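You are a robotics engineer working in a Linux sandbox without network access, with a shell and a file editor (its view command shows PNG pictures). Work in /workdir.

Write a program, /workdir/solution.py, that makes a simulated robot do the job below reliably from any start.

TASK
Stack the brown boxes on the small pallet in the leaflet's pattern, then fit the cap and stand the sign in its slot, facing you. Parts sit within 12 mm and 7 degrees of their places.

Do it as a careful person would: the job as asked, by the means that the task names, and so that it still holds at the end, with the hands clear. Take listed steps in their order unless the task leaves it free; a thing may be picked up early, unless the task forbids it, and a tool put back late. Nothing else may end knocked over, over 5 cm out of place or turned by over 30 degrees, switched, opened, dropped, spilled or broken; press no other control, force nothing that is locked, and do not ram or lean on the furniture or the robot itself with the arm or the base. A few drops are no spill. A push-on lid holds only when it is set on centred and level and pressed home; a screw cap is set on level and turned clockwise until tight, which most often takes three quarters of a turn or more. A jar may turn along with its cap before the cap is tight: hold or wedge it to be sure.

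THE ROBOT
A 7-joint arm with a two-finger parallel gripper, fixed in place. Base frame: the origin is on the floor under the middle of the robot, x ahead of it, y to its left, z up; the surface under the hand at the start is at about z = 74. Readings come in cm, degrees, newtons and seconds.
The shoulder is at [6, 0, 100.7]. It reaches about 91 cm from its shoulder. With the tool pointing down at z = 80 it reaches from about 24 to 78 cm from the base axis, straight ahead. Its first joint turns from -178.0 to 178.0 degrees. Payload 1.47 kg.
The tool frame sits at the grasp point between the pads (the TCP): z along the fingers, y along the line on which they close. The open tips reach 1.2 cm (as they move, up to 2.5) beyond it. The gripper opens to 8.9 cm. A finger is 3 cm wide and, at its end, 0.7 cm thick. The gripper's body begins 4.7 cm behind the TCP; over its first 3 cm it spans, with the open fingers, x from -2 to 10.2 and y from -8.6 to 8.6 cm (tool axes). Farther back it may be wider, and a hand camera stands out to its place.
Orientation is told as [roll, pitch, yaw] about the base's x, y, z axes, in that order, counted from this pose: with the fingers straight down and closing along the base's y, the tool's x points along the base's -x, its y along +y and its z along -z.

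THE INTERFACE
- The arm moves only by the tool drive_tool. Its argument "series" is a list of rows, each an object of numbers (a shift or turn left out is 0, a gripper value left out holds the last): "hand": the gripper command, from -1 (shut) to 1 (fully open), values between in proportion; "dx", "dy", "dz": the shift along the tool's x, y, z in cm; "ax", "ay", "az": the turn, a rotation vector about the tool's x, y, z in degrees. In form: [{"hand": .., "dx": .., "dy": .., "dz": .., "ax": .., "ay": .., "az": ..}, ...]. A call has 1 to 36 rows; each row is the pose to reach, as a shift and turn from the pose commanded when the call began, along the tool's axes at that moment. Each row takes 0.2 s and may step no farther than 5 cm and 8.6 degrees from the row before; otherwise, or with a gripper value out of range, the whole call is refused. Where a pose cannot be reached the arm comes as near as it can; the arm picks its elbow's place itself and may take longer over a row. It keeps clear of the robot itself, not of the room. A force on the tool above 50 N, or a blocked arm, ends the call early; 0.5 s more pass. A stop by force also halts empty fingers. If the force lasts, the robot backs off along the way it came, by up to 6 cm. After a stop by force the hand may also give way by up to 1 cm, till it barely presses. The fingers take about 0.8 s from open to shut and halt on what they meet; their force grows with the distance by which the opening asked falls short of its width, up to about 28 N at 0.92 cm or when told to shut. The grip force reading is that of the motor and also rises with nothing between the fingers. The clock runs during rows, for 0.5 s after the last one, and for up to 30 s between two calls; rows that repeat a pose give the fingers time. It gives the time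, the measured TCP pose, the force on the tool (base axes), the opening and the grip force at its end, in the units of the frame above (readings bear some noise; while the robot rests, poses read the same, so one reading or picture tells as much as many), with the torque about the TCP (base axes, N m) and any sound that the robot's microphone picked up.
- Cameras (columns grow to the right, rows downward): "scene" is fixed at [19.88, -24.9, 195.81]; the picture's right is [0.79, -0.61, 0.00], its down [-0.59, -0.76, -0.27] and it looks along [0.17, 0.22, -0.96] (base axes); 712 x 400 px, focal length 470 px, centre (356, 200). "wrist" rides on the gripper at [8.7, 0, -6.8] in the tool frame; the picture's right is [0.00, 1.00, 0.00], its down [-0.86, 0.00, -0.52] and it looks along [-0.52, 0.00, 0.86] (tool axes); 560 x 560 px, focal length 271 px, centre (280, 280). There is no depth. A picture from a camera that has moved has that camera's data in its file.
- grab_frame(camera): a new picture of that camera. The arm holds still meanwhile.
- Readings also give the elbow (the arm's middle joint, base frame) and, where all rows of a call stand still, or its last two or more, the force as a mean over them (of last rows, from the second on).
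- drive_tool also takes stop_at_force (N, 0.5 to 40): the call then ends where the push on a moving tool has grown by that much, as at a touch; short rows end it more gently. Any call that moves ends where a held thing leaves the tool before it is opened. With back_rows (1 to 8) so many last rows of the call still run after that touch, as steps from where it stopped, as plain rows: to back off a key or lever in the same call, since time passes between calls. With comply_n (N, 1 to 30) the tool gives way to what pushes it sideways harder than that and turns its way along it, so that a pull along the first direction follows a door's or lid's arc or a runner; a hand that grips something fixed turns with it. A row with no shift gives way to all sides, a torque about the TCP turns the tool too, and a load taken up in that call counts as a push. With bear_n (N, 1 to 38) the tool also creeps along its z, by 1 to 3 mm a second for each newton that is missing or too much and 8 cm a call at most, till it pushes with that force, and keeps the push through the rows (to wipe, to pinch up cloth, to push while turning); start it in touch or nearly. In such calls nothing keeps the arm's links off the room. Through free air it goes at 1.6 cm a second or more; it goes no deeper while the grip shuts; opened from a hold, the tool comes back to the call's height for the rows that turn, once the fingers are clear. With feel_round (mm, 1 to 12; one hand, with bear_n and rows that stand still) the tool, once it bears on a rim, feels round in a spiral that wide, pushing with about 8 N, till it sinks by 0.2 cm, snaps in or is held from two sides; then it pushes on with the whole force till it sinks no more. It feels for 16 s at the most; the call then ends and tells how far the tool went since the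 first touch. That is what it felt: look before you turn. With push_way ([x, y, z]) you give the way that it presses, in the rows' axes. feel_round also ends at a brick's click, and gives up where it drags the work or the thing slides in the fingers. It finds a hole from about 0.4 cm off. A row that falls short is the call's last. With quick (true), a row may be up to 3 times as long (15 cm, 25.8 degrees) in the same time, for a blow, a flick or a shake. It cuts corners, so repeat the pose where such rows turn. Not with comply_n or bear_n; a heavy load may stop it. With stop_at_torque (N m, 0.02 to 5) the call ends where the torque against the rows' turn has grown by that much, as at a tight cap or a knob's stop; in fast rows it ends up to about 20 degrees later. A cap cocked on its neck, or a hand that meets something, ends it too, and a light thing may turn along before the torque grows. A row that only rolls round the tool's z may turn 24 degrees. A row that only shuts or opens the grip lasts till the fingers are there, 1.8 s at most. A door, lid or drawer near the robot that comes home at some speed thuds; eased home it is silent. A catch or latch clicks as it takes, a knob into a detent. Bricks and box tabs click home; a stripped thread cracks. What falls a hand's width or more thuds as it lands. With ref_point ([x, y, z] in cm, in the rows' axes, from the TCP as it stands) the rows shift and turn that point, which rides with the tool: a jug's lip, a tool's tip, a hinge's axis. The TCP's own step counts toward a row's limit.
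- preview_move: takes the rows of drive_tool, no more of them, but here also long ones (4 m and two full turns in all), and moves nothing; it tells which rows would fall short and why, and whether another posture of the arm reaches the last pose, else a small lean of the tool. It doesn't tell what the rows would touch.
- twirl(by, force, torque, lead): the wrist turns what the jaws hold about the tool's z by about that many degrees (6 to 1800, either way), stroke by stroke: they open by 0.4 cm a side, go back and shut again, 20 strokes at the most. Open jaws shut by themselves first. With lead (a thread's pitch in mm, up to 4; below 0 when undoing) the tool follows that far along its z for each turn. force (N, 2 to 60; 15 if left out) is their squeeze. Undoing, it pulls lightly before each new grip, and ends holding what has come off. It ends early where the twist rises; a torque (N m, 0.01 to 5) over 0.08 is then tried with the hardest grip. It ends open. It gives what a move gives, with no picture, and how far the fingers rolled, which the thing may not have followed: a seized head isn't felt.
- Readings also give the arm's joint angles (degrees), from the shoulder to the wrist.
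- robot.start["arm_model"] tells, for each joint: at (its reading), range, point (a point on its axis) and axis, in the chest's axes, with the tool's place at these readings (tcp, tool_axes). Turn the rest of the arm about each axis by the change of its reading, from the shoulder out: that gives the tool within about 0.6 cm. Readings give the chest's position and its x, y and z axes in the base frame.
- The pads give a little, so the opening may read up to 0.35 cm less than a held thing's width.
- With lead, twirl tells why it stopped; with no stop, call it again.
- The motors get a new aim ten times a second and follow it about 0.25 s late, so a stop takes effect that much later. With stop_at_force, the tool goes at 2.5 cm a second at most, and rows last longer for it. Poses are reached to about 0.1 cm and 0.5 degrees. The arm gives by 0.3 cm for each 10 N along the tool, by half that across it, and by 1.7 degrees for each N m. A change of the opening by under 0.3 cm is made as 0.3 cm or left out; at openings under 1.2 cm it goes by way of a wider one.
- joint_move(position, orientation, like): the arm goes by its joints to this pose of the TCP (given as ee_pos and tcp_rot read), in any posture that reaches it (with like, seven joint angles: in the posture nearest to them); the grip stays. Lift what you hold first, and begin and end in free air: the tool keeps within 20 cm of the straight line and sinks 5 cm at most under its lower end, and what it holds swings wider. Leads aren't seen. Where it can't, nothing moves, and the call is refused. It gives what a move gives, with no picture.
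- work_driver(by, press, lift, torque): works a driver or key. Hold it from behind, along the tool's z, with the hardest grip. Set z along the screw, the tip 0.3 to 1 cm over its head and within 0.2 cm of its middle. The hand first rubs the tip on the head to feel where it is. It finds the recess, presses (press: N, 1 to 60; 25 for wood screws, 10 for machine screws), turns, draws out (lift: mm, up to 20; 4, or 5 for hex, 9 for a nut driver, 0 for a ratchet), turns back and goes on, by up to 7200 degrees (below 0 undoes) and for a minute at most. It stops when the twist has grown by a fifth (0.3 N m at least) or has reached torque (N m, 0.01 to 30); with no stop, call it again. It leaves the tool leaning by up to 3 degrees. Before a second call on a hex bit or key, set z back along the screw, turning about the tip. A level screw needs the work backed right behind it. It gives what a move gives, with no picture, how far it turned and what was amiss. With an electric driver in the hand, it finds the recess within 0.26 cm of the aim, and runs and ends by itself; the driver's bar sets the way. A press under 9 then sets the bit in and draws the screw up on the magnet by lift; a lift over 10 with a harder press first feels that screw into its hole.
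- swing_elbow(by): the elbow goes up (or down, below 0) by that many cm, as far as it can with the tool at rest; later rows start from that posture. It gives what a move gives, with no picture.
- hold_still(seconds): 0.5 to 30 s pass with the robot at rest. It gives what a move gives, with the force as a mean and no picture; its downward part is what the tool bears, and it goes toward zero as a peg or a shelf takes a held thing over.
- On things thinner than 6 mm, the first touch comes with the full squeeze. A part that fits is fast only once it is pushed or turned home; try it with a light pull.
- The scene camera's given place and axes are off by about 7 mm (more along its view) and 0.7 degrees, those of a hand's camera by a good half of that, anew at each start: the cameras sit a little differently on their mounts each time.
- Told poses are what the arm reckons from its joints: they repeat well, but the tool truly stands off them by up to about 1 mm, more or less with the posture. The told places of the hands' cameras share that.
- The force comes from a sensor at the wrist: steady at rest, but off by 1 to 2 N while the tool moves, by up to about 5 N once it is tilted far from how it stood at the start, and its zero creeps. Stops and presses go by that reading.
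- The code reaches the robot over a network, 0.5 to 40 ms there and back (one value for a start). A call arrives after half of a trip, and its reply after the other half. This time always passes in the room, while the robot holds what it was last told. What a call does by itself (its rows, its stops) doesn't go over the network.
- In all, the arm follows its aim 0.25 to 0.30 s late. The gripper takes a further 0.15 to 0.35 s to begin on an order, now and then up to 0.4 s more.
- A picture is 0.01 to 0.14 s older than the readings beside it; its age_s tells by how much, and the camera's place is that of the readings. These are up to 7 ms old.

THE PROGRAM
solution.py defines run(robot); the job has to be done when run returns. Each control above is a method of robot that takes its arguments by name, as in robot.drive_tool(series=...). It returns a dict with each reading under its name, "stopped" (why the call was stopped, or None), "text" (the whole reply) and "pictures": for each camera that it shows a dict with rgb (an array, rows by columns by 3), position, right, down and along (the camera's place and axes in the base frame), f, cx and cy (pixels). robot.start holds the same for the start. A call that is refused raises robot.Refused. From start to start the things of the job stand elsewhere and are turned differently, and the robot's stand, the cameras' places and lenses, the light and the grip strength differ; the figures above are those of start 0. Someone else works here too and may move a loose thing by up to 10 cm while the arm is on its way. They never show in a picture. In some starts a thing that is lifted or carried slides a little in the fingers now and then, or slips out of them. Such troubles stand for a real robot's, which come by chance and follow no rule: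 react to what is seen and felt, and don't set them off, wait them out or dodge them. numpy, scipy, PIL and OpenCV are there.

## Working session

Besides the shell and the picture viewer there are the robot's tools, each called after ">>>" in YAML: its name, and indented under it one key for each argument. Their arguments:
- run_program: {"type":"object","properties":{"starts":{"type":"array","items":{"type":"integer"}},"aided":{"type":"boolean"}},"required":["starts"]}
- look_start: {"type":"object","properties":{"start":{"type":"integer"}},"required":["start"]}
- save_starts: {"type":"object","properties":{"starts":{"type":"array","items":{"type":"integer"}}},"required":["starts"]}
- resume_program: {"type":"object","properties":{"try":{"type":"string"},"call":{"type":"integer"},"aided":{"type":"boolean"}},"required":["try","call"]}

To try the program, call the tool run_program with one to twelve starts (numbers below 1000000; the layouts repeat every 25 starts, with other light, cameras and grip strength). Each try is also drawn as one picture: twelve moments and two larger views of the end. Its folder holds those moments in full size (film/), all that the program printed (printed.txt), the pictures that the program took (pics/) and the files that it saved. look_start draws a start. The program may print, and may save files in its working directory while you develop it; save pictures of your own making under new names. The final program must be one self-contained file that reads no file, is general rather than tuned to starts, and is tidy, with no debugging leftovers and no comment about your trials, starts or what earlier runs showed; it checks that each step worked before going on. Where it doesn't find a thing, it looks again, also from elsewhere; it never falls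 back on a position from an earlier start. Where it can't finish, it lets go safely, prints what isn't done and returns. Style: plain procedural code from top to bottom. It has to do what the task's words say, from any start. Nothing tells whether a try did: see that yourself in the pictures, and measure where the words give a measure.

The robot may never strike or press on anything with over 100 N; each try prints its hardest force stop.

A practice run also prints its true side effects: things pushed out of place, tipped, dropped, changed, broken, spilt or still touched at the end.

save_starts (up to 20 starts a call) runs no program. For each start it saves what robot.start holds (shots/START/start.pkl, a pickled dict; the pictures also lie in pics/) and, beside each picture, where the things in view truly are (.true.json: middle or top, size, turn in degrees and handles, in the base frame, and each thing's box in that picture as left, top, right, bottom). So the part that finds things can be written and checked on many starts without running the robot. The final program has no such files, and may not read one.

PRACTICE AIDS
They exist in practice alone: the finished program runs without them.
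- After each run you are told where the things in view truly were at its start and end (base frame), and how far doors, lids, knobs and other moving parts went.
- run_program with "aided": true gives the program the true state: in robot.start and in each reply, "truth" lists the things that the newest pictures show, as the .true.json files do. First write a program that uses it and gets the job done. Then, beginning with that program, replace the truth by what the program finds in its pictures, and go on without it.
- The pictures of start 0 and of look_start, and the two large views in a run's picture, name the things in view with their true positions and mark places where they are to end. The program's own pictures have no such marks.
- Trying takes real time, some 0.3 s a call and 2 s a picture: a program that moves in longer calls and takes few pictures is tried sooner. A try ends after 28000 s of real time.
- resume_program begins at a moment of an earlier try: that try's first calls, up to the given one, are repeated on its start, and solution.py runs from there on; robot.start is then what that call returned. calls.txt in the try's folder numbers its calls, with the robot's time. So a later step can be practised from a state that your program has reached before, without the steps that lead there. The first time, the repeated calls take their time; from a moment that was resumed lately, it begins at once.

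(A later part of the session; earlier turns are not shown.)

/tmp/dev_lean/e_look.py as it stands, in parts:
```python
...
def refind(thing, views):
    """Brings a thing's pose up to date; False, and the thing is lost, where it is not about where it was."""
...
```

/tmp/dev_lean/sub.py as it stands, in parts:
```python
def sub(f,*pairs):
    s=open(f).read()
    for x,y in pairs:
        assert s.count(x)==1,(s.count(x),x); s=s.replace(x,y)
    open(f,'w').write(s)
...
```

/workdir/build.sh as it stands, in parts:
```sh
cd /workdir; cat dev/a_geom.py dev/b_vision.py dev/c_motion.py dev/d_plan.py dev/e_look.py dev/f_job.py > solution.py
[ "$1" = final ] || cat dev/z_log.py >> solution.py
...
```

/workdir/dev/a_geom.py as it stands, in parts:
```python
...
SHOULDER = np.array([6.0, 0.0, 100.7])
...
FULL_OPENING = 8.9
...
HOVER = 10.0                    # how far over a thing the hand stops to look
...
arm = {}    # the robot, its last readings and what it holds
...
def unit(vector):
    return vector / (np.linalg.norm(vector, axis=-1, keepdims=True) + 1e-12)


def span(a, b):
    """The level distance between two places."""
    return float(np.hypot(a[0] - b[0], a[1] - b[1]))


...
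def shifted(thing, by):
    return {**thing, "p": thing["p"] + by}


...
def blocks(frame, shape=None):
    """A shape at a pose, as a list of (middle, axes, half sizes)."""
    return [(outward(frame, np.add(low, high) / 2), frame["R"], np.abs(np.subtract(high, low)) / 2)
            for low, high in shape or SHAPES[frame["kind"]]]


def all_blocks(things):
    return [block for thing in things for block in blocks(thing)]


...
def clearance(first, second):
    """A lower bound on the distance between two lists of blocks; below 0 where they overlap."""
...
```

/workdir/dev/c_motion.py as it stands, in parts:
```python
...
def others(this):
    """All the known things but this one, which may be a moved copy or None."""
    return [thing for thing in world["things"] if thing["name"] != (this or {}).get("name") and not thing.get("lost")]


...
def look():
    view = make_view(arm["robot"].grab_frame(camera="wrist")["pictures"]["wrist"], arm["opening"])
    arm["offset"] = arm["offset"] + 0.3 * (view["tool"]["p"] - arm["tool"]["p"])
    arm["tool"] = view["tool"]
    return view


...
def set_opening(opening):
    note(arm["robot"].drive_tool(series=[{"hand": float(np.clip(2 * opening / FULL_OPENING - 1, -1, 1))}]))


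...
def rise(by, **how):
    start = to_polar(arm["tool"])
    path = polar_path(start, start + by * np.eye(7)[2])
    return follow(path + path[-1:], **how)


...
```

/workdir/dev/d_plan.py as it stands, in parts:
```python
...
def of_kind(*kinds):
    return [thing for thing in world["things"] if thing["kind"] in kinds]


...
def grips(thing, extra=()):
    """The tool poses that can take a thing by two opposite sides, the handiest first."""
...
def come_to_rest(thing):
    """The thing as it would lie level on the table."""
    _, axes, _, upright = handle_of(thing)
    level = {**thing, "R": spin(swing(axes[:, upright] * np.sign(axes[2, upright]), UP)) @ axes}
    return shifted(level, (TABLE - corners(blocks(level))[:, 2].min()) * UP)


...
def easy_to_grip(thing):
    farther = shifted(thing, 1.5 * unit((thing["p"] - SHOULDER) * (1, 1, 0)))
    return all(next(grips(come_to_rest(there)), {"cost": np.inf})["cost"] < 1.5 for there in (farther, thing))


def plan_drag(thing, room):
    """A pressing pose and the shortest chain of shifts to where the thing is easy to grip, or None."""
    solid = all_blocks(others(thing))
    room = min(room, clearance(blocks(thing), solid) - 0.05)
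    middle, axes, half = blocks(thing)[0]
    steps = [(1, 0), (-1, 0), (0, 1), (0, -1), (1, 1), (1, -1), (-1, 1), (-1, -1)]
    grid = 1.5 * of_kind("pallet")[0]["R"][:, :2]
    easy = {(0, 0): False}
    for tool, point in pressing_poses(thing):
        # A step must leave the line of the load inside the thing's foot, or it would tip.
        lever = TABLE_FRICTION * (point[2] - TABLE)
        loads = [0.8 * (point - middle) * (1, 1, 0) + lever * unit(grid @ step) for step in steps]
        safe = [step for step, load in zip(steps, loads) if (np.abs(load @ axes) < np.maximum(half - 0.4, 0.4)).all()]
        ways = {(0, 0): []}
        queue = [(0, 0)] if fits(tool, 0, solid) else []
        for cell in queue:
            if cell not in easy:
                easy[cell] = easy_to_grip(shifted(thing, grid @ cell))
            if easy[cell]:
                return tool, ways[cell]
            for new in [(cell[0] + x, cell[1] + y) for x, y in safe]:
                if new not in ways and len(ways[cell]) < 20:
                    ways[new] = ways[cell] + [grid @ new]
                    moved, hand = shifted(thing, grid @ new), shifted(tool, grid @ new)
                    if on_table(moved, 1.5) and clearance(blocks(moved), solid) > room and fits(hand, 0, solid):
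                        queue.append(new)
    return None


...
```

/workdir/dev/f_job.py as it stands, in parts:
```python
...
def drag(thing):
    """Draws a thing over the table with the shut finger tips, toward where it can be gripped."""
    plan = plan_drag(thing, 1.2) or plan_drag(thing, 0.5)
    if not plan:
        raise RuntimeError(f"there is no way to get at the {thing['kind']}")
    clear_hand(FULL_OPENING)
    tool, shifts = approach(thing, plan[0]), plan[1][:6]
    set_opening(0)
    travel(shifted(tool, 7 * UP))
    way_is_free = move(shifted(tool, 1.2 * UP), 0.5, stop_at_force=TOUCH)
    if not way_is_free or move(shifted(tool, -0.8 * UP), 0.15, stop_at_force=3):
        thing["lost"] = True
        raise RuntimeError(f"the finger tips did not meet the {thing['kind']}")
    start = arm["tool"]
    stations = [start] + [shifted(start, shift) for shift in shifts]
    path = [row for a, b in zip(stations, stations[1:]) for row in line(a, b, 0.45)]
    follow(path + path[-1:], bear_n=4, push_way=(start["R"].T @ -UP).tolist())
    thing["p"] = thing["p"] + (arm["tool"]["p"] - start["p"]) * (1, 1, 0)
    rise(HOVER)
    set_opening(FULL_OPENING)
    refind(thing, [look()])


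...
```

```bash
cd /workdir && cat dev/b_vision.py
```

```text
# ---------------------------------------------------------------- pictures

def make_view(picture, opening):
    """A wrist picture with the pose that the tool had and the blocks of the hand that hide part of it."""
    told = pose(picture["position"], np.array([picture["right"], picture["down"], picture["along"]]).T)
    tool = compose(told, invert(TOLD_MOUNT))
    tool["R"] = spin(spin_of(tool["R"]))
    return {"tool": tool, "rgb": cv2.GaussianBlur(np.asarray(picture["rgb"], np.float32), (0, 0), 0.7) + 8,
            "f": picture["f"], "centre": np.array([picture["cx"], picture["cy"]]) - 0.5,
            "hand": finger_blocks(tool, opening) + palm_blocks(tool, opening)}


def chroma(rgb):
    return np.log(rgb[..., [0, 2]] / rgb[..., [1]])


def balance_colours(views):
    """Takes the camera's colour cast from the green table top."""
    colours = np.vstack([chroma(view["rgb"][::4, ::4]).reshape(-1, 2) for view in views])
    red, blue = colours.T
    green = colours[(red + blue < -0.2) & (np.abs(red - blue + 0.12) < 0.4)]
    if len(green) == 0:
        raise RuntimeError("the table is not in sight")
    world["brown"] = np.median(green, axis=0) - TINTS["table"][1:]


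def tint_map(view, tint):
    """For each pixel, how much it looks like the tint, or like a dark line: 0 to 1."""
    if "maps" not in view:
        colours = (chroma(view["rgb"]) - world["brown"]).astype(np.float32)
        off = colours - np.float32([c[1:] for c in TINTS.values()])[:, None, None]
        # In glaring light first red and then green is cut off, so too little of it counts less.
        clipped = (view["rgb"][..., :2] > 256) & (view["rgb"][..., 2:] < 250)
        off[clipped & (off * np.float32((1, -1)) < 0)] *= 0.25
        near = np.exp(-(off[..., 0] ** 2 + off[..., 1] ** 2) / 0.02)
        view["maps"] = dict(zip(TINTS, near / (near.sum(axis=0) + np.float32(1e-30))))
        dip = cv2.morphologyEx(np.log(view["rgb"]).mean(axis=2), cv2.MORPH_BLACKHAT, np.ones((21, 21), np.uint8))
        view["maps"]["dark"] = np.clip(dip * 1.5 - 0.3, 0, 1)
    return view["maps"][tint]


def camera_of(view):
    return compose(view["tool"], world["mount"])


def distances(view, points):
    return np.linalg.norm(points - camera_of(view)["p"], axis=1)


def project(view, points):
    local = inward(camera_of(view), points)
    return local[:, :2] / np.maximum(local[:, 2:], 1e-3) * view["f"] + view["centre"]


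def in_sight(view, points, solid=()):
    pixels, eye = project(view, points), camera_of(view)["p"]
    seen = (pixels > 4).all(axis=1) & (pixels < np.array(view["rgb"].shape[1::-1]) - 5).all(axis=1)
    seen[seen] = ~hidden(eye, points[seen], view["hand"], 0.2)
    seen[seen] = ~hidden(eye, points[seen], solid, -0.06)
    return seen


def sample(image, pixels):
    """The image's values at an array of pixel places."""
    flat = pixels.reshape(-1, 2).astype(np.float32)
    padded = np.vstack([flat, np.zeros((1000 - len(flat) % 1000, 2), np.float32)]).reshape(-1, 1000, 2)
    values = cv2.remap(image, padded, None, cv2.INTER_LINEAR, borderMode=cv2.BORDER_REPLICATE)
    return values.reshape((-1,) + image.shape[2:])[:len(flat)].reshape(pixels.shape[:-1] + image.shape[2:])


# ---------------------------------------------------------------- how things look

def faces(kind):
    """A thing's coloured patches: (low corner, high corner, axis and sign of the normal, tint)."""
    (x0, y0, z0), (x1, y1, z1) = SHAPES[kind][0]

    def walls(low, high, tint):
        return [((x0, y, low), (x1, y, high), 1, np.sign(y), tint) for y in (y0, y1)] + \
               [((x, y0, low), (x, y1, high), 0, np.sign(x), tint) for x in (x0, x1)]

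    if kind in BOX_HEIGHT:
        high, low = (z1 - share * (z1 - z0) for share in BAND)
        x, y = STRIPE
        return [((-x, -y, z1), (x, y, z1), 2, 1, kind), ((x0, y0, z1), (x1, -y, z1), 2, 1, "brown"),
                ((x0, y, z1), (x1, y1, z1), 2, 1, "brown"), ((x0, y0, z0), (x1, y1, z0), 2, -1, "brown")] + \
            walls(low, high, kind) + walls(z0, low, "brown")
    if kind == "pallet":
        return [((x0, y - 0.29, 0), (x1, y + 0.29, 0), 2, 1, "dark") for y in SLAT_GAPS] + \
               [((x0, y - 1.5, 0), (x1, y + 1.5, 0), 2, 1, "brown") for y in SLAT_PITCH * np.arange(-2, 3)]
    if kind == "cap":
        return [((x0, y0, 0), (x1, y1, 0), 2, 1, "brown"), (*SLOT, 2, 1, "dark")] + walls(z0, 0, "bell")
    if kind == "sign":
        return walls(z0, z1, "bell")[:2]
    return [((x0, 0, 0), (x1, 0, 2), 1, -1, "grey")]


def facing(eye, low, high, axis, sign):
    return sign * unit(eye - np.add(low, high) / 2)[axis]


def lines(kind, eye):
    """The edges seen from an eye in the thing's own axes: (end, end, a point inside, what marks the edge).

    The mark is a known step in colour, or the name of the tint that ends there, or "outline"."""
    found = []
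    for low, high, axis, sign, tint in faces(kind):
        if tint in ("brown", "grey") or facing(eye, low, high, axis, sign) < 0.25:
            continue
        step = (-1.0, 0.0, 0.0) if tint == "dark" else TINTS[tint]
        along = 1 if axis == 0 else 0
        across = 3 - axis - along
        borders = [(across, high, step), (across, low, step)]
        if kind == "sign":
            borders[1:] = [(across, low, tint), (along, low, tint), (along, high, tint)]
        elif kind != "pallet" and axis == 2:
            borders += [(along, bound, step if kind == "cap" else tint) for bound in (low, high)]
        elif kind == "cap":
            borders.pop()
        for fixed, bound, mark in borders:
            a, b = np.array(low, float), np.array(high, float)
            a[fixed] = b[fixed] = bound[fixed]
            found.append((a, b, np.add(low, high) / 2, mark))
    low, high = np.array(SHAPES[kind][0], float)
    if kind == "pallet":
        low[2] = -0.01
    for axis, su, sv in product(range(3), (-1, 1), (-1, 1)):
        u, v = (axis + 1) % 3, (axis + 2) % 3
        a, b = low.copy(), high.copy()
        a[u] = b[u] = high[u] if su > 0 else low[u]
        a[v] = b[v] = high[v] if sv > 0 else low[v]
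        outline = (su * (eye[u] - a[u]) > 0) != (sv * (eye[v] - a[v]) > 0)
        if outline and not (kind in ("pallet", "sign") and a[2] < 0):
            found.append((a, b, (low + high) / 2, "outline"))
    return found


def patches(kind, spacing):
    """Points spread over the plain parts of a thing's faces, with their normals, tints and areas."""
    found = []
    for low, high, axis, sign, tint in faces(kind):
        size = np.subtract(high, low)
        counts = np.maximum(1, np.round(size / spacing)).astype(int)
        grid = low + (np.indices(counts).reshape(3, -1).T + 0.5) / counts * size
        if tint == kind and axis == 2:
            grid = grid[np.abs(grid[:, 0]) > 2.6]
        if kind == "sign":
            grid = grid[np.abs(grid[:, 2] + 2.8) > 1.7]
        found += [(point, sign * np.eye(3)[axis], tint, np.delete(size / counts, axis).prod()) for point in grid]
    return [np.array(column) for column in zip(*found)]


def likeness(thing, views, others=()):
    """How well the pictures' colours bear out a thing at its pose: 0 to 1, the poorest of its tints."""
    points, normals, tints, _ = patches(thing["kind"], 0.7)
    points, normals = outward(thing, points), normals @ thing["R"].T
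    sums = {tint: np.zeros(2) for tint in set(tints)}
    for view in views:
        weights = (unit(camera_of(view)["p"] - points) * normals).sum(axis=1)
        weights *= (weights > 0.2) & in_sight(view, points, all_blocks([thing, *others]))
        pixels = project(view, points)
        for tint in sums:
            these = tints == tint
            sums[tint] += sample(tint_map(view, tint), pixels[these]) @ weights[these], weights[these].sum()
    scores = [total / weight for total, weight in sums.values() if weight > 3]
    enough = len(scores) >= min(2, len(sums)) or sum(sums.values())[1] > 50
    return float(min(scores)) if enough else 0.0


# ---------------------------------------------------------------- fitting edges

def edge_matches(thing, view, reach, others=()):
    """Points on a thing's edges, the edges' normals in the picture and where the picture has each edge.

    Also gives how many points were looked for. The reach of the search is in cm."""
    camera = camera_of(view)
    kind = thing["kind"]
    rows, steps = [], []
    for a, b, inside, step in lines(kind, inward(thing, camera["p"])):
        count = int(np.sqrt(40 * np.linalg.norm(b - a)))
        for share in (np.arange(count) + 0.5) / count:
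            point = a + share * (b - a)
            rows.append((point, point + 0.05 * unit(b - a), point + 0.05 * unit(inside - point)))
            steps.append(step)
    rows = outward(thing, np.reshape(rows, (-1, 3, 3)))
    # An outline can't be made out in front of more cardboard.
    blurred = hidden(camera["p"], 3 * rows[:, 0] - 2 * camera["p"], all_blocks(others), 0.2)
    blurred &= np.array([step == "outline" for step in steps], bool)
    seen = np.flatnonzero(in_sight(view, rows[:, 0], all_blocks([thing, *others])) & ~blurred)
    if len(seen) == 0:
        return np.zeros((0, 3)), np.zeros((0, 2)), np.zeros((0, 2)), 0
    points, steps = rows[seen, 0], [steps[i] for i in seen]
    pixels = project(view, points)
    tangents = unit(project(view, rows[seen, 1]) - pixels)
    normals = tangents[:, ::-1] * (1, -1)
    normals *= np.where(((project(view, rows[seen, 2]) - pixels) * normals).sum(axis=1) < 0, -1, 1)[:, None]
    reaches = np.clip(reach * view["f"] / distances(view, points), 2.0, 30.0)[:, None]
    offsets = np.arange(-np.ceil(reaches.max()) - 3, np.ceil(reaches.max()) + 3.1, 0.5)
    places = pixels[:, None] + offsets[:, None] * normals[:, None]
    profile = sum(sample(view["rgb"], places + side * tangents[:, None]) for side in (-1.2, 0, 1.2))
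    change = (np.roll(profile, -2, axis=1) - np.roll(profile, 2, axis=1)) / profile.mean(axis=1, keepdims=True)
    change = np.stack([change.mean(axis=2) / 2, change[..., 0] - change[..., 1], change[..., 2] - change[..., 1]], 2)
    strength = np.linalg.norm(change, axis=2)
    for step in set(steps):
        these = np.array([other == step for other in steps])
        if isinstance(step, str):
            tints = {"brown", *(face[4] for face in faces(kind))} - {"dark"} if step == "outline" else {step}
            own = sum(sample(tint_map(view, tint), places[these]) for tint in tints)
            strength[these] *= (0.1 + 0.9 * np.roll(own, -4, axis=1)) * (1 - 0.8 * np.roll(own, 4, axis=1))
        else:
            strength[these] = change[these] @ unit(np.multiply(step, (0.5, 1, 1)))
    peaks = (strength >= np.roll(strength, 1, axis=1)) & (strength > np.roll(strength, -1, axis=1))
    rating = strength * peaks * (np.abs(offsets) <= reaches) * (1 - 0.5 * (offsets / reaches) ** 2)
    best, each = rating.argmax(axis=1).clip(1, len(offsets) - 2), np.arange(len(points))
    before, at, after = (strength[each, best + i] for i in (-1, 0, 1))
    found = offsets[best] + 0.25 * (after - before) / np.maximum(2 * at - before - after, 1e-9)
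    good = rating[each, best] > 0.04
    return points[good], normals[good], (pixels + found[:, None] * normals)[good], len(points)


def edge_errors(view, points, normals, targets):
    """The misses across the edges in pixels, and how they grow as each point is shifted."""
    camera = camera_of(view)
    local = inward(camera, points)
    slopes = np.column_stack([normals, -(normals * local[:, :2]).sum(axis=1) / local[:, 2]]) * view["f"] / local[:, 2:]
    return ((project(view, points) - targets) * normals).sum(axis=1), slopes @ camera["R"].T


def twist_slopes(points, slopes, pivot):
    return np.hstack([slopes, np.radians(np.cross(points - pivot, slopes))])


def nudged(thing, twist):
    return {**thing, "p": thing["p"] + twist[:3], "R": spin(twist[3:]) @ thing["R"]}


def fit(thing, views, others=(), freedom=None, reaches=(0.8, 0.4, 0.2)):
    """Moves a thing till its edges lie on the pictures'; "edges" tells the share that then do.

    The rows of freedom are the shifts and turns that it may make, at their likely sizes;
    without it, the thing slides and turns on a level."""
    freedom = np.diag([2, 2, 0, 0, 0, 20.0]) if freedom is None else np.asarray(freedom, float)
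    for reach in reaches:
        matches = [(view, *edge_matches(thing, view, reach, others)) for view in views]
        wanted = sum(match[4] for match in matches)
        matches = [(view, inward(thing, points), normals, targets) for view, points, normals, targets, _ in matches]
        if sum(len(match[1]) for match in matches) < 10:
            return {**thing, "edges": 0.0}
        for _ in range(6):
            errors, rows = [], []
            for view, local, normals, targets in matches:
                points = outward(thing, local)
                error, slopes = edge_errors(view, points, normals, targets)
                errors.append(error)
                rows.append(twist_slopes(points, slopes, thing["p"]) @ freedom.T)
            errors, rows = np.concatenate(errors), np.vstack(rows)
            weights = 1 / (1 + (errors / max(0.7, 1.5 * np.percentile(np.abs(errors), 70))) ** 2)
            weighted = rows.T * weights
            step = np.linalg.solve(weighted @ rows + 10 * np.eye(len(freedom)), -weighted @ errors)
            thing = nudged(thing, step @ freedom)
    # Views from different places disagree by up to a millimetre.
    allowed = np.concatenate([1.3 + 0.08 * (len(views) > 1) * view["f"] / distances(view, outward(thing, local))
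                              for view, local, _, _ in matches])
    return {**thing, "edges": float((np.abs(errors) < allowed).sum() / max(wanted, 20))}


def calibrate(things, views, reaches):
    """Fits the camera's mount and the things' places to the views together; each view may be a little off."""
    sizes = np.array([0.4] * 3 + [0.5] * 3 + [3, 3, 30] * len(things) + [0.02] * 3 * len(views))
    for reach in reaches:
        matches = []
        for i, thing in enumerate(things):
            for k, view in enumerate(views):
                points, normals, targets, _ = edge_matches(thing, view, reach, things[:i] + things[i + 1:])
                if len(points) >= 10:
                    matches.append((i, k, inward(thing, points), normals, targets))
        for _ in range(3):
            system, pull = np.diag(4 / sizes ** 2), np.zeros(len(sizes))
            for i, k, local, normals, targets in matches:
                view, points = views[k], outward(things[i], local)
                errors, slopes = edge_errors(view, points, normals, targets)
                by_mount = -twist_slopes(points, slopes, camera_of(view)["p"]) @ np.kron(np.eye(2), view["tool"]["R"])
                rows = np.hstack([by_mount, twist_slopes(points, slopes, things[i]["p"])[:, [0, 1, 5]], -slopes])
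                index = np.r_[:6, 6 + 3 * i + np.arange(3), 6 + 3 * (len(things) + k) + np.arange(3)]
                weighted = rows.T / (1 + (errors / max(0.6, 3 * reach)) ** 2)
                system[np.ix_(index, index)] += weighted @ rows
                pull[index] -= weighted @ errors
            step = np.linalg.solve(system, pull)
            world["mount"] = nudged(world["mount"], step[:6])
            for thing, (x, y, yaw) in zip(things, step[6:].reshape(-1, 3)):
                thing.update(nudged(thing, np.array([x, y, 0, 0, 0, yaw])))


# ---------------------------------------------------------------- finding things

def plan_view(views, tints, height, middle, radius, others=(), cell=0.4):
    """The tints' likeness on a level over the table, from all the views; steep views count most."""
    ticks = np.arange(-radius, radius, cell)
    x, y = np.meshgrid(middle[0] + ticks, middle[1] + ticks)
    points = np.column_stack([x.ravel(), y.ravel(), np.full(x.size, TABLE + height)])
    sums, total = np.zeros((len(tints), len(points)), np.float32), np.full(len(points), 1e-6, np.float32)
    for view in views:
        seen = np.flatnonzero(in_sight(view, points, all_blocks(others)))
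        weights = unit(camera_of(view)["p"] - points[seen])[:, 2] ** 8
        pixels = project(view, points[seen])
        total[seen] += weights
        for row, tint in zip(sums, tints):
            row[seen] += weights * sample(tint_map(view, tint), pixels)
    return dict(zip(tints, (sums / total).reshape(-1, *x.shape))), points.reshape(*x.shape, 3)


def best_places(maps, points, pattern, count, period=180):
    """Where a pattern of (tint, weight, x from, x to, y from, y to) matches best: (score, place, yaw)."""
    cell = points[0, 1, 0] - points[0, 0, 0]
    size = int(max(np.hypot(np.abs(part[2:4]).max(), np.abs(part[4:]).max()) for part in pattern) / cell) + 1
    x, y = np.meshgrid(*[np.arange(-size, size + 1) * cell] * 2)
    best, best_yaw = np.full(points.shape[:2], -9, np.float32), np.zeros(points.shape[:2])
    for yaw in np.arange(0, period, 5.0):
        cos, sin = np.cos(np.radians(yaw)), np.sin(np.radians(yaw))
        u, v = cos * x + sin * y, cos * y - sin * x
        kernels = {}
        for tint, weight, u0, u1, v0, v1 in pattern:
            cover = np.clip(np.minimum.reduce([u - u0, u1 - u, v - v0, v1 - v]) / cell + 0.5, 0, 1)
            kernels[tint] = kernels.get(tint, 0) + weight * cover / cover.sum()
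        score = sum(cv2.filter2D(maps[tint], -1, kernel.astype(np.float32), borderType=cv2.BORDER_CONSTANT)
                    for tint, kernel in kernels.items())
        best_yaw[score > best] = yaw
        best = np.maximum(best, score)
    rows, columns = np.nonzero((best >= cv2.dilate(best, np.ones((7, 7), np.uint8))) & (best > 0.3))
    order = np.argsort(-best[rows, columns])[:count]
    return [(best[r, c], points[r, c], best_yaw[r, c]) for r, c in zip(rows[order], columns[order])]


def best_of(guesses, views, others=(), least=0.45, **how):
    """The guess that the pictures bear out best once it is fitted, or None."""
    fitted = [fit(guess, views, others, **how) for guess in guesses]
    fitted = [{**thing, "score": (likeness(thing, views, others) * thing["edges"]) ** 0.5} for thing in fitted]
    return max((thing for thing in fitted if thing["score"] > least), key=lambda thing: thing["score"], default=None)


def border(tint, weight, half):
    """The parts of a pattern that lie just outside a square."""
    a, b = half + 0.3, half + 1.3
    return [(tint, weight / 4, *bounds) for bounds in ((-a, a, a, b), (-a, a, -b, -a), (a, b, -a, a), (-b, -a, -a, a))]


def find_pallet(views, middle, radius, least):
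    """The pallet, its y pointing away from the robot across the slats."""
    pattern = [("brown", 0.6, -9.5, 9.5, -9.5, 9.5), ("dark", -1.0, -9.5, 9.5, -9.5, 9.5)] + border("brown", -0.4, 9.5)
    pattern += [("dark", 0.25, -9.5, 9.5, y - 0.29, y + 0.29) for y in SLAT_GAPS]
    guesses = []
    for _, place, yaw in best_places(*plan_view(views, ("brown", "dark"), PALLET_HEIGHT, middle, radius), pattern, 3):
        right = bearing(place - SHOULDER) - 90
        axes = turn("z", right + wrap(yaw - right, 180))
        guesses += [pose(place + slats * SLAT_PITCH * axes[:, 1], axes, kind="pallet") for slats in (0, -1, 1)]
    return best_of(guesses, views, (), least)


def cap_guesses(views, middle, radius, height):
    pattern = [("brown", 1.0, -8.75, 8.75, -8.75, 8.75), ("dark", -1.0, -8, 8, -8, 8)] + border("brown", -0.7, 8.75)
    places = best_places(*plan_view(views, ("brown", "dark"), height, middle, radius), pattern, 3, 90)
    return [pose(place, turn("z", yaw + quarter), kind="cap") for _, place, yaw in places for quarter in (0, 90)]


def find_cap(views, middle, radius, others=(), height=CAP_HEIGHT):
    return best_of(cap_guesses(views, middle, radius, height), views, others)


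def find_sign(views, middle, radius, others=(), height=SIGN_TOP):
    """The upright sign; each view has its own say, since some show it edge on."""
    guesses = []
    for view in views:
        low, _ = plan_view([view], ("bell",), height - 5.4, middle, radius)
        high, points = plan_view([view], ("bell",), height - 0.6, middle, radius)
        both = {"bell": np.sqrt(low["bell"] * high["bell"])}
        places = best_places(both, points, [("bell", 1.5, -6.5, 6.5, -0.3, 0.3)], 12)
        signs = [pose(place + 0.6 * UP, turn("z", yaw), kind="sign") for _, place, yaw in places]
        guesses += [sign for sign in signs if clearance(blocks(sign)[:1], all_blocks(others)) > -0.3][:3]
    return best_of(guesses, views, others, 0.55)


def find_leaflet(views, pallet):
    """The leaflet behind the pallet, by its white lower edge with the table in front of it and on both sides."""
    strips = [(0.6, -21, 21, 0.3, 2.3), (-0.4, -21, 21, -2.3, -0.3), (-0.3, -27, -24, 0.5, 3), (-0.3, 24, 27, 0.5, 3)]
    pattern = [(tint, sign * weight, *bounds) for weight, *bounds in strips
               for tint, sign in (("grey", 1), ("table", -1))]
    maps, points = plan_view(views, ("grey", "table"), 0, outward(pallet, (0, 30, 0)), 65, cell=0.8)
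    guesses = [pose(place, turn("z", yaw) @ turn("x", -LEAFLET_LEAN), kind="leaflet")
               for _, place, yaw in best_places(maps, points, pattern, 60, 360)
               if abs(wrap(yaw - bearing(pallet["R"][:, 0]))) < 50 and 12 < inward(pallet, place)[1] < 36]
    return best_of(guesses[:1], views, reaches=(2.0, 1.0, 0.5))


def find_boxes(kind, views, middle, radius, others=(), least=0.6, floor=0.0):
    """The boxes of a kind that stand upright on the table or a level over it, the surest first."""
    height = BOX_HEIGHT[kind]
    pattern = [(kind, 0.2, -5.5, -2.6, -1, 1), (kind, 0.2, 2.6, 5.5, -1, 1), (kind, 0.1, -2.6, 2.6, -1, 1),
               ("brown", 0.25, -5.5, 5.5, -2.5, -1.1), ("brown", 0.25, -5.5, 5.5, 1.1, 2.5)]
    found = []
    maps, points = plan_view(views, ("brown", kind), floor + height, middle, radius)
    for score, place, yaw in best_places(maps, points, pattern, 8):
        guess = pose(place - height / 2 * UP, turn("z", yaw), kind=kind)
        if score > 0.5 and clearance(blocks(guess), all_blocks(others)) > -1.2:
            found.append(best_of([guess], views, others, least))
    boxes = []
    for box in sorted(filter(None, found), key=lambda box: -box["score"]):
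        if clearance(blocks(box), all_blocks(boxes)) > -0.6:
            boxes.append(box)
    return boxes


def find_table(views, things):
    """The outline of the table top round the things that stand on it."""
    maps, points = plan_view(views, ("table",), 0, *ALL_OVER, cell=1.0)
    known = corners(all_blocks(things))[:, :2].astype(np.float32)
    inner = cv2.convexHull(known)
    green = points[cv2.erode(maps["table"], np.ones((5, 5), np.uint8)) > 0.8][:, :2]
    near = [point for point in green.tolist() if cv2.pointPolygonTest(inner, point, True) > -8]
    return cv2.convexHull(np.array(known.tolist() + near, np.float32))


def evidence(view, tint, others):
    """Two maps to rate guesses by: where the tint shows and no known thing explains it, and where cardboard does."""
    eye = camera_of(view)["p"]
    known = np.zeros(view["rgb"].shape[:2], np.uint8)
    for thing in others:
        for low, high, axis, sign, own in faces(thing["kind"]):
            points = corners(blocks(thing, [(low, high)]))
            if own == tint and facing(inward(thing, eye), low, high, axis, sign) > 0 and in_sight(view, points).any():
                outline = cv2.convexHull(project(view, points).clip(-2000, 2000).astype(np.int32))
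                cv2.fillConvexPoly(known, outline, 1)
    fresh = (2 * tint_map(view, tint) - 1) * (1 - cv2.dilate(known, np.ones((5, 5), np.uint8)))
    return np.dstack([fresh, 0.4 * (tint_map(view, "brown") - 0.8)]).astype(np.float32)


def best_unlike(places, turns, ratings, count):
    """The indices of the best poses, leaving out those that are much like a better one."""
    axes = turns.as_matrix()
    marks = np.hstack([places, 3 * axes[:, :, 2], 3 * (axes[:, :, None, 0] * axes[:, None, :, 0]).reshape(-1, 9)])
    keep, left = [], np.argsort(-ratings)[:3 * count]
    while len(left) and len(keep) < count:
        keep.append(left[0])
        left = left[np.linalg.norm(marks[left] - marks[left[0]], axis=1) > 1.5]
    return keep


def climbed_guesses(kind, views, middle, radius, others):
    """Random poses of a thing, after they have climbed toward the colour that is unexplained."""
    tint = kind if kind in BOX_HEIGHT else "bell"
    maps = [evidence(view, tint, others) for view in views]
    points, normals, tints, areas = patches(kind, 1.4 if kind != "cap" else 2.4)
    tinted = tints == tint

    def rate(places, turns):
        axes, total = turns.as_matrix().transpose(0, 2, 1), 0
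        spots, ways = places[:, None] + points @ axes, normals @ axes
        for view, both in zip(views, maps):
            values = sample(both, project(view, spots.reshape(-1, 3))).reshape(len(places), -1, 2)
            shown = np.maximum(0, (unit(camera_of(view)["p"] - places)[:, None] * ways).sum(axis=2)) * areas
            total = total + (shown * np.where(tinted, values[..., 0], values[..., 1])).sum(axis=1)
        return total - 20 * np.maximum(0, TABLE - spots[..., 2].min(axis=1))

    cells = np.mgrid[-radius:radius, -radius:radius, 0.4:22].reshape(3, -1).T + (*middle[:2], TABLE)
    votes = sum(in_sight(view, cells) * sample(cv2.blur(np.maximum(both[..., 0], 0), (7, 7)), project(view, cells)) ** 2
                for view, both in zip(views, maps))
    dice = np.random.default_rng(0)
    turns = Rotation.from_quat(dice.normal(size=(12000, 4)))
    places = dice.choice(cells[np.argsort(-votes)[:150]], 12000) - turns.apply(dice.choice(points[tinted], 12000))
    ratings = rate(places, turns)
    for count, size in ((1500, 1.0), (600, 0.7), (300, 0.45), (150, 0.3), (60, 0.1)):
        keep = best_unlike(places, turns, ratings, count)
        places, turns, ratings = places[keep], turns[keep], ratings[keep]
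        for _ in range(25):
            new_places = places + dice.normal(size=(count, 3)) * size * 0.7
            new_turns = Rotation.from_rotvec(dice.normal(size=(count, 3)) * size * 0.2) * turns
            new_ratings = rate(new_places, new_turns)
            better = new_ratings > ratings
            places[better], ratings[better] = new_places[better], new_ratings[better]
            turns = Rotation.from_quat(np.where(better[:, None], new_turns.as_quat(), turns.as_quat()))
    return [pose(place, axes, kind=kind) for place, axes in zip(places, turns.as_matrix())]


def overturned_guesses(kind, views, middle, radius, others):
    """Where a box may lie upside down on the table, showing little but its plain bottom."""
    pattern = [("brown", 1.8, -5.5, 5.5, -2.5, 2.5), ("brown", -1.3, -6.5, 6.5, -3.5, 3.5)]
    places = best_places(*plan_view(views, ("brown",), BOX_HEIGHT[kind], middle, radius, others), pattern, 8)
    return [pose(place - BOX_HEIGHT[kind] / 2 * UP, turn("xz", (180, yaw)), kind=kind) for _, place, yaw in places]


def with_tab_found(sign, views):
    """The sign, or the same plate the other way up where the cardboard tab shows on that side."""
    ways = [sign, {**sign, **compose(sign, pose((0, 0, -6), turn("y", 180)))}]
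    tabs = [outward(way, list(product(range(-2, 3), (0,), (-6.7, -7.5)))) for way in ways]
    this, other = (sum(sample(tint_map(view, "brown"), project(view, tab)) @ in_sight(view, tab) for view in views)
                   for tab in tabs)
    return ways[1] if other > 1.5 * this else sign


def find_tumbled(kind, views, middle, radius, others):
    """A thing that lies any way up, on anything."""
    guesses = climbed_guesses(kind, views, middle, radius, others)
    freedom = np.diag([1, 1, 1, 10, 10, 10])
    if kind in BOX_HEIGHT:
        guesses += overturned_guesses(kind, views, middle, radius, others)
    elif kind == "cap":
        guesses += [fit(guess, views, others, freedom, (2.0, 1.5)) for height in range(4, 19, 2)
                    for guess in cap_guesses(views, middle, radius, height)]
    guesses = [fit(guess, views, others, freedom, (1.0, 0.6, 0.3)) for guess in guesses]
    guesses = [guess for guess in guesses if clearance(blocks(guess), all_blocks(others) + table_blocks()) > -0.6]
    found = best_of(guesses, views, others, 0.6, freedom=freedom, reaches=(0.2,))
    return with_tab_found(found, views) if found and kind == "sign" else found
```

```bash
cd /workdir && cat dev/sub.py && cat dev/mkresume.py && cat body2.py 2>/dev/null || cat dev/body2.py; ls; cat dev/tp.py | head -60
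```

```text
def sub(f,*pairs):
    s=open(f).read()
    for x,y in pairs:
        assert s.count(x)==1,(s.count(x),x); s=s.replace(x,y)
    open(f,'w').write(s)
def fn(f,name,new):
    import re
    s=open(f).read(); i=s.index('\ndef '+name+'(')+1; m=re.search(r'\n\n\n(?=\S|$)',s[i:]); j=i+m.start() if m else len(s)
    open(f,'w').write(s[:i]+new.strip('\n')+s[j:] if new else s[:i]+s[j+3:])
# usage: mkresume.py RUN PIC BODY.py : builds solution.py that resumes with the state saved at that picture; BODY defines body()
import sys,pickle,base64,re,os
run,pic,body=sys.argv[1],int(sys.argv[2]),sys.argv[3]
if pic<0: pic+=1+len([f for f in os.listdir('runs/'+run) if f.endswith('.pkl')])
d=pickle.load(open(f'runs/{run}/v{pic:03d}.pkl','rb')); b=base64.b64encode(pickle.dumps((d['world'],d['arm'])))
os.system('sh build.sh >/dev/null')
open('solution.py','a').write('\n'+open(body).read()+f'''
def _run(robot):
    import base64
    w,a=_pk.loads(base64.b64decode({b!r})); world.update(w); arm.update(a,robot=robot)
    body()
''')
print('resume at call',re.search(r'# (\d+) pic %d\n'%pic,open(f'runs/{run}/log.txt').read())[1])
def body():
    note(arm['robot'].hold_still(seconds=0.5))
    of_kind('sign')[0].update(p=np.array([42.3,49.3,90]),lost=True)
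    for i in range(9):
        if not still_to_do(): break
        try: do_next()
        except (RuntimeError, arm['robot'].Refused) as e: print('T',e)
    print(still_to_do())
body.py
body2.py
build.sh
dev
drop.sh
e.py
lg.sh
mont.py
o.txt
pics
rows.sh
runs
shots
solution.py
start0
survey.py
survey.txt
t.py
import sys,pickle,time,glob,json
exec(''.join(open('dev/'+f+'.py').read() for f in ('a_geom','b_vision','c_motion','d_plan')))
np.set_printoptions(precision=1,suppress=True,linewidth=200)
K={'bell box':'bell','lamp box':'lamp','pad box':'pad','small pallet':'pallet','pallet cap':'cap','header sign':'sign','leaflet':'leaflet'}
def layout(n):
    T=sum([json.load(open(f))['things'] for f in glob.glob(f'shots/{n}/pics/*.true.json')],[])
    th=[]
    for t in T:
        k=K.get(t['name'])
        if not k or k=='leaflet' or any(span(x['p'],t['centre'])<.5 for x in th): continue
        z={'pallet':77,'cap':76.4,'sign':82.6}.get(k,t['centre'][2])
        th.append(pose([*t['centre'][:2],z],turn('z',t['yaw']+(90 if k=='pallet' else 0)),kind=k))
    world.clear(); world.update(things=th,table=74.)
    if not of_kind('pallet'):
        s=of_kind('sign')[0]; R=s['R']@turn('z',-90); th.append(pose(s['p']-R@[40.5,4,5.6],R,kind='pallet'))
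    else: of_kind('pallet')[0]['R']=of_kind('pallet')[0]['R']@turn('z',-90)
    P=of_kind('pallet')[0]
    if not of_kind('sign'): th.append(compose(P,pose([40.5,4,5.6],turn('z',90),kind='sign')))
    s=of_kind('sign')[0]; th.append(pose(s['p']-8.6*UP,s['R'],kind='holder'))
    for i,t in enumerate(th): t['name']=i
    world['outline']=cv2.convexHull(np.vstack([corners(all_blocks(th))[:,:2]+(P['R']@d)[:2] for d in ((-5,0,0),(5,0,0),(0,5,0))]).astype(np.float32))
def bring(b,goals,log):
    p=plan_carry(b,goals); tag=''
    if not p and any(grips(b)): p=plan_halfway(b); tag='R'
    if p:
        g=p[0]; t=angle_between(g['R'][:,2],-UP)
        log.append(f"{tag}{b['kind'][0]}"+(f"t{t:.0f}" if t>1 else '')+('n' if g['opening']-g['width']<1.5 else '')); b.update(p=p[1]['p'],R=p[1]['R']); return True
    S=stack_places(); c=[x for x in of_kind(*BOX_HEIGHT) if x is not b and not any(miss(x,s)<.1 for s in S) and clearance(blocks(x),blocks(b)+way_in(b))<1.5 and any(grips(x))]
    if c: return bring(c[0],[],log)
    d=plan_drag(b,1.2) or plan_drag(b,.5)
    if not d: log.append('FAIL %s %s'%(b['kind'],b['p'])); return False
    log.append(f"D{b['kind'][0]}{span(b['p'],SHOULDER):.0f}/{len(d[1])}/t{angle_between(d[0]['R'][:,2],-UP):.0f}"); b['p']=b['p']+d[1][:6][-1]; return True
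if __name__=='__main__':
  for n in map(int,sys.argv[1:]) if sys.argv[1:] else range(25):
    t0=time.time(); layout(n); log=[]; S=stack_places(); ok=True
    for s in S:
        for _ in range(8):
            if not ok or any(miss(b,s)<.1 for b in of_kind(s['kind'])): break
            loose=[b for b in of_kind(*BOX_HEIGHT) if not any(miss(b,x)<.1 for x in S)]
            hem=[b['name'] for b in loose if hemmed_in(b,s)]
            c=sorted([b for b in loose if b['kind']==s['kind']],key=lambda b:(b['name'] not in hem,-span(b['p'],SHOULDER)))
            if not c: world['things'].append({**s,'name':len(world['things'])}); log.append('-'); break
            b=next((b for b in c if plan_carry(b,both_ways(s))),c[0])
            o=[x for x in loose if x['name'] in hem and x is not b]
            ok=bring(o[0],[],log) if o else bring(b,both_ways(s),log)
    P=of_kind('pallet')[0]
    bring(of_kind('cap')[0],both_ways({**shifted(P,12.9*UP),'kind':'cap'}),log)
    bring(of_kind('sign')[0],[{**shifted(P,21.2*UP),'kind':'sign'}],log)
    print(n,' '.join(log),round(time.time()-t0,1))
```

```bash
cd /workdir && cp -r dev /tmp/dev_ctx6_start && python3 - <<'E'
import sys; sys.path.insert(0,'dev')
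from sub import *
sub('dev/f_job.py',('''    thing["p"] = thing["p"] + (arm["tool"]["p"] - start["p"]) * (1, 1, 0)
    rise(HOVER)
    set_opening(FULL_OPENING)
    refind(thing, [look()])
''','''    before = thing["p"]
    thing["p"] = before + (arm["tool"]["p"] - start["p"]) * (1, 1, 0)
    rise(HOVER)
    set_opening(FULL_OPENING)
    if refind(thing, [look()]) and span(thing["p"], before) < 0.5:
        raise RuntimeError(f"the {thing['kind']} did not follow the finger tips")
'''))
sub('dev/d_plan.py',('''    farther = shifted(thing, 1.5 * unit((thing["p"] - SHOULDER) * (1, 1, 0)))
    return all(next(grips(come_to_rest(there)), {"cost": np.inf})["cost"] < 1.5 for there in (farther, thing))
''','''    if clearance(blocks(thing), all_blocks(others(thing))) > 1.5:
        thing = come_to_rest(thing)
    farther = shifted(thing, 1.5 * unit((thing["p"] - SHOULDER) * (1, 1, 0)))
    return all(next(grips(there), {"cost": np.inf})["cost"] < 1.5 for there in (farther, thing))
'''),('''    steps = [(1, 0), (-1, 0), (0, 1), (0, -1), (1, 1), (1, -1), (-1, 1), (-1, -1)]
    grid = 1.5 * of_kind("pallet")[0]["R"][:, :2]
''','''    grid = 1.5 * of_kind("pallet")[0]["R"][:, :2]
    # On a thing that leans, the finger tips would slide off downhill.
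    downhill = axes @ come_to_rest(thing)["R"][2]
    steps = [(1, 0), (-1, 0), (0, 1), (0, -1), (1, 1), (1, -1), (-1, 1), (-1, -1)]
    steps = [step for step in steps if unit(grid @ step) @ downhill < 0.2]
'''))
E
time python3 dev/tp.py; python3 dev/mkresume.py 033_start510 -1 body2.py
```

```text
0 b b b b lt12 l l l p p p p c s 0.3
1 b b b b l l l l pt35 p p Dp87/12/t52 Dp80/7/t30 Dp74/1/t30 p c st12 2.4
2 b b b b lt24 l l l p p p p c st12 0.3
3 b b b b l l l l p p p Dp81/9/t30 Dp75/3/t30 p c s 1.8
4 b b Rpn b b l l l Dl80/15/t30 Dl79/9/t30 Dl74/3/t30 l p p p p c s 2.8
5 b b b b l l lt24 l p p p p c s 0.8
6 b b b b l ln l l pt24 p p p c s 0.3
7 b b b Rl Db80/13/t30 Db78/7/t30 b l l l l p p p Dp80/5/t30 p c st12 5.0
8 b b b b lt45 l l Rp Dl78/4/t30 l p p pn p c st12 1.9
9 b b b Rp Rp Db78/4/t30 bt12 lt24 l l l p p p p c s 2.3
10 bt12 b b b l l l l pt24 pt12 p pt12n c s 1.1
11 b b b b lt12 l l l p p p p c st12 0.4
12 b b b b lt12 l ln l p p p p c st24 0.4
13 bt12 b b b l l l l pt12 p p p c s 0.3
14 b b b b l l l Dl74/4/t30 lt35n pt12 p p pt12 c st12 2.2
15 b b b b l l l Dl77/6/t30 lt12 pt24 p p p c s 1.5
16 bt45 b b b lt24 lt12 l l p p p p c st24 0.3
17 bt12 b b b l l l l p p p Dp82/3/t30 pt12 c st12 0.8
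18 b b b Rl Db73/4/t30 b lt24 l l l p p p p c st12 1.3
19 bt12 b b b l l l l p p p p c s 0.3
20 bt35 b b b l l l l pt12 p p p c st12 0.3
21 b b b b lt24 ln l l pt12 p p p c s 0.5
22 b b Rl b b l l l l p p p p c s 1.2
23 b b b b lt12 l l l p p p p c s 0.3
24 b b b b l l l l p p p p c s 0.8
resume at call 341
real	0m30.176s
user	0m29.973s
sys	0m0.088s
```

>>> resume_program:
  try: "032_start510"
  call: 357
  aided: true

```text
start 510: the program ran to its end; ended at 980 s after 93 calls; force stops 0; side effects: none; picture: runs/036_start510/film.png
truly, at the start (base frame, cm): bell box middle [30.2, 23.0, 76.6], turned -53.0 degrees; bell box middle [19.3, 61.5, 76.6], turned 38.0 degrees; bell box middle [50.4, 7.6, 76.6], turned 45.0 degrees; bell box middle [31.5, 68.3, 76.6], turned 102.0 degrees; lamp box middle [18.4, 42.2, 76.1], turned 109.0 degrees; lamp box middle [7.0, 54.9, 76.1], turned 31.0 degrees; lamp box middle [40.6, 10.6, 76.1], turned 80.0 degrees; lamp box middle [63.5, -2.9, 76.1], turned -54.0 degrees; pad box middle [-4.4, 62.0, 75.6], turned 101.0 degrees; pad box middle [34.3, 48.8, 75.6], turned 61.0 degrees; pad box middle [15.8, 72.5, 75.6], turned 9.0 degrees; pad box middle [86.0, 6.1, 75.6], turned -155.0 degrees; pallet cap middle [65.8, 23.6, 76.3], turned -41.0 degrees; header sign middle [73.9, 9.6, 78.5], turned 45.0 degrees; small pallet middle [42.4, 35.4, 75.5], turned -45.0 degrees
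truly, at the end (base frame, cm): bell box middle [40.4, 29.5, 79.6], turned 135.0 degrees; bell box middle [44.5, 41.2, 79.6], turned 135.0 degrees; bell box middle [36.7, 37.5, 79.6], turned 45.0 degrees; bell box middle [48.2, 33.3, 79.6], turned 45.0 degrees; lamp box middle [36.6, 33.2, 84.3], turned 135.0 degrees; lamp box middle [40.3, 41.2, 84.3], turned 45.0 degrees; pallet cap middle [42.3, 35.5, 89.7], turned 135.0 degrees; header sign middle [41.6, 52.2, 75.9], turned -16.0 degrees; small pallet middle [42.4, 35.4, 75.5], turned -45.0 degrees
['standing the sign']
calls 93 pics 28 cpu 32
```

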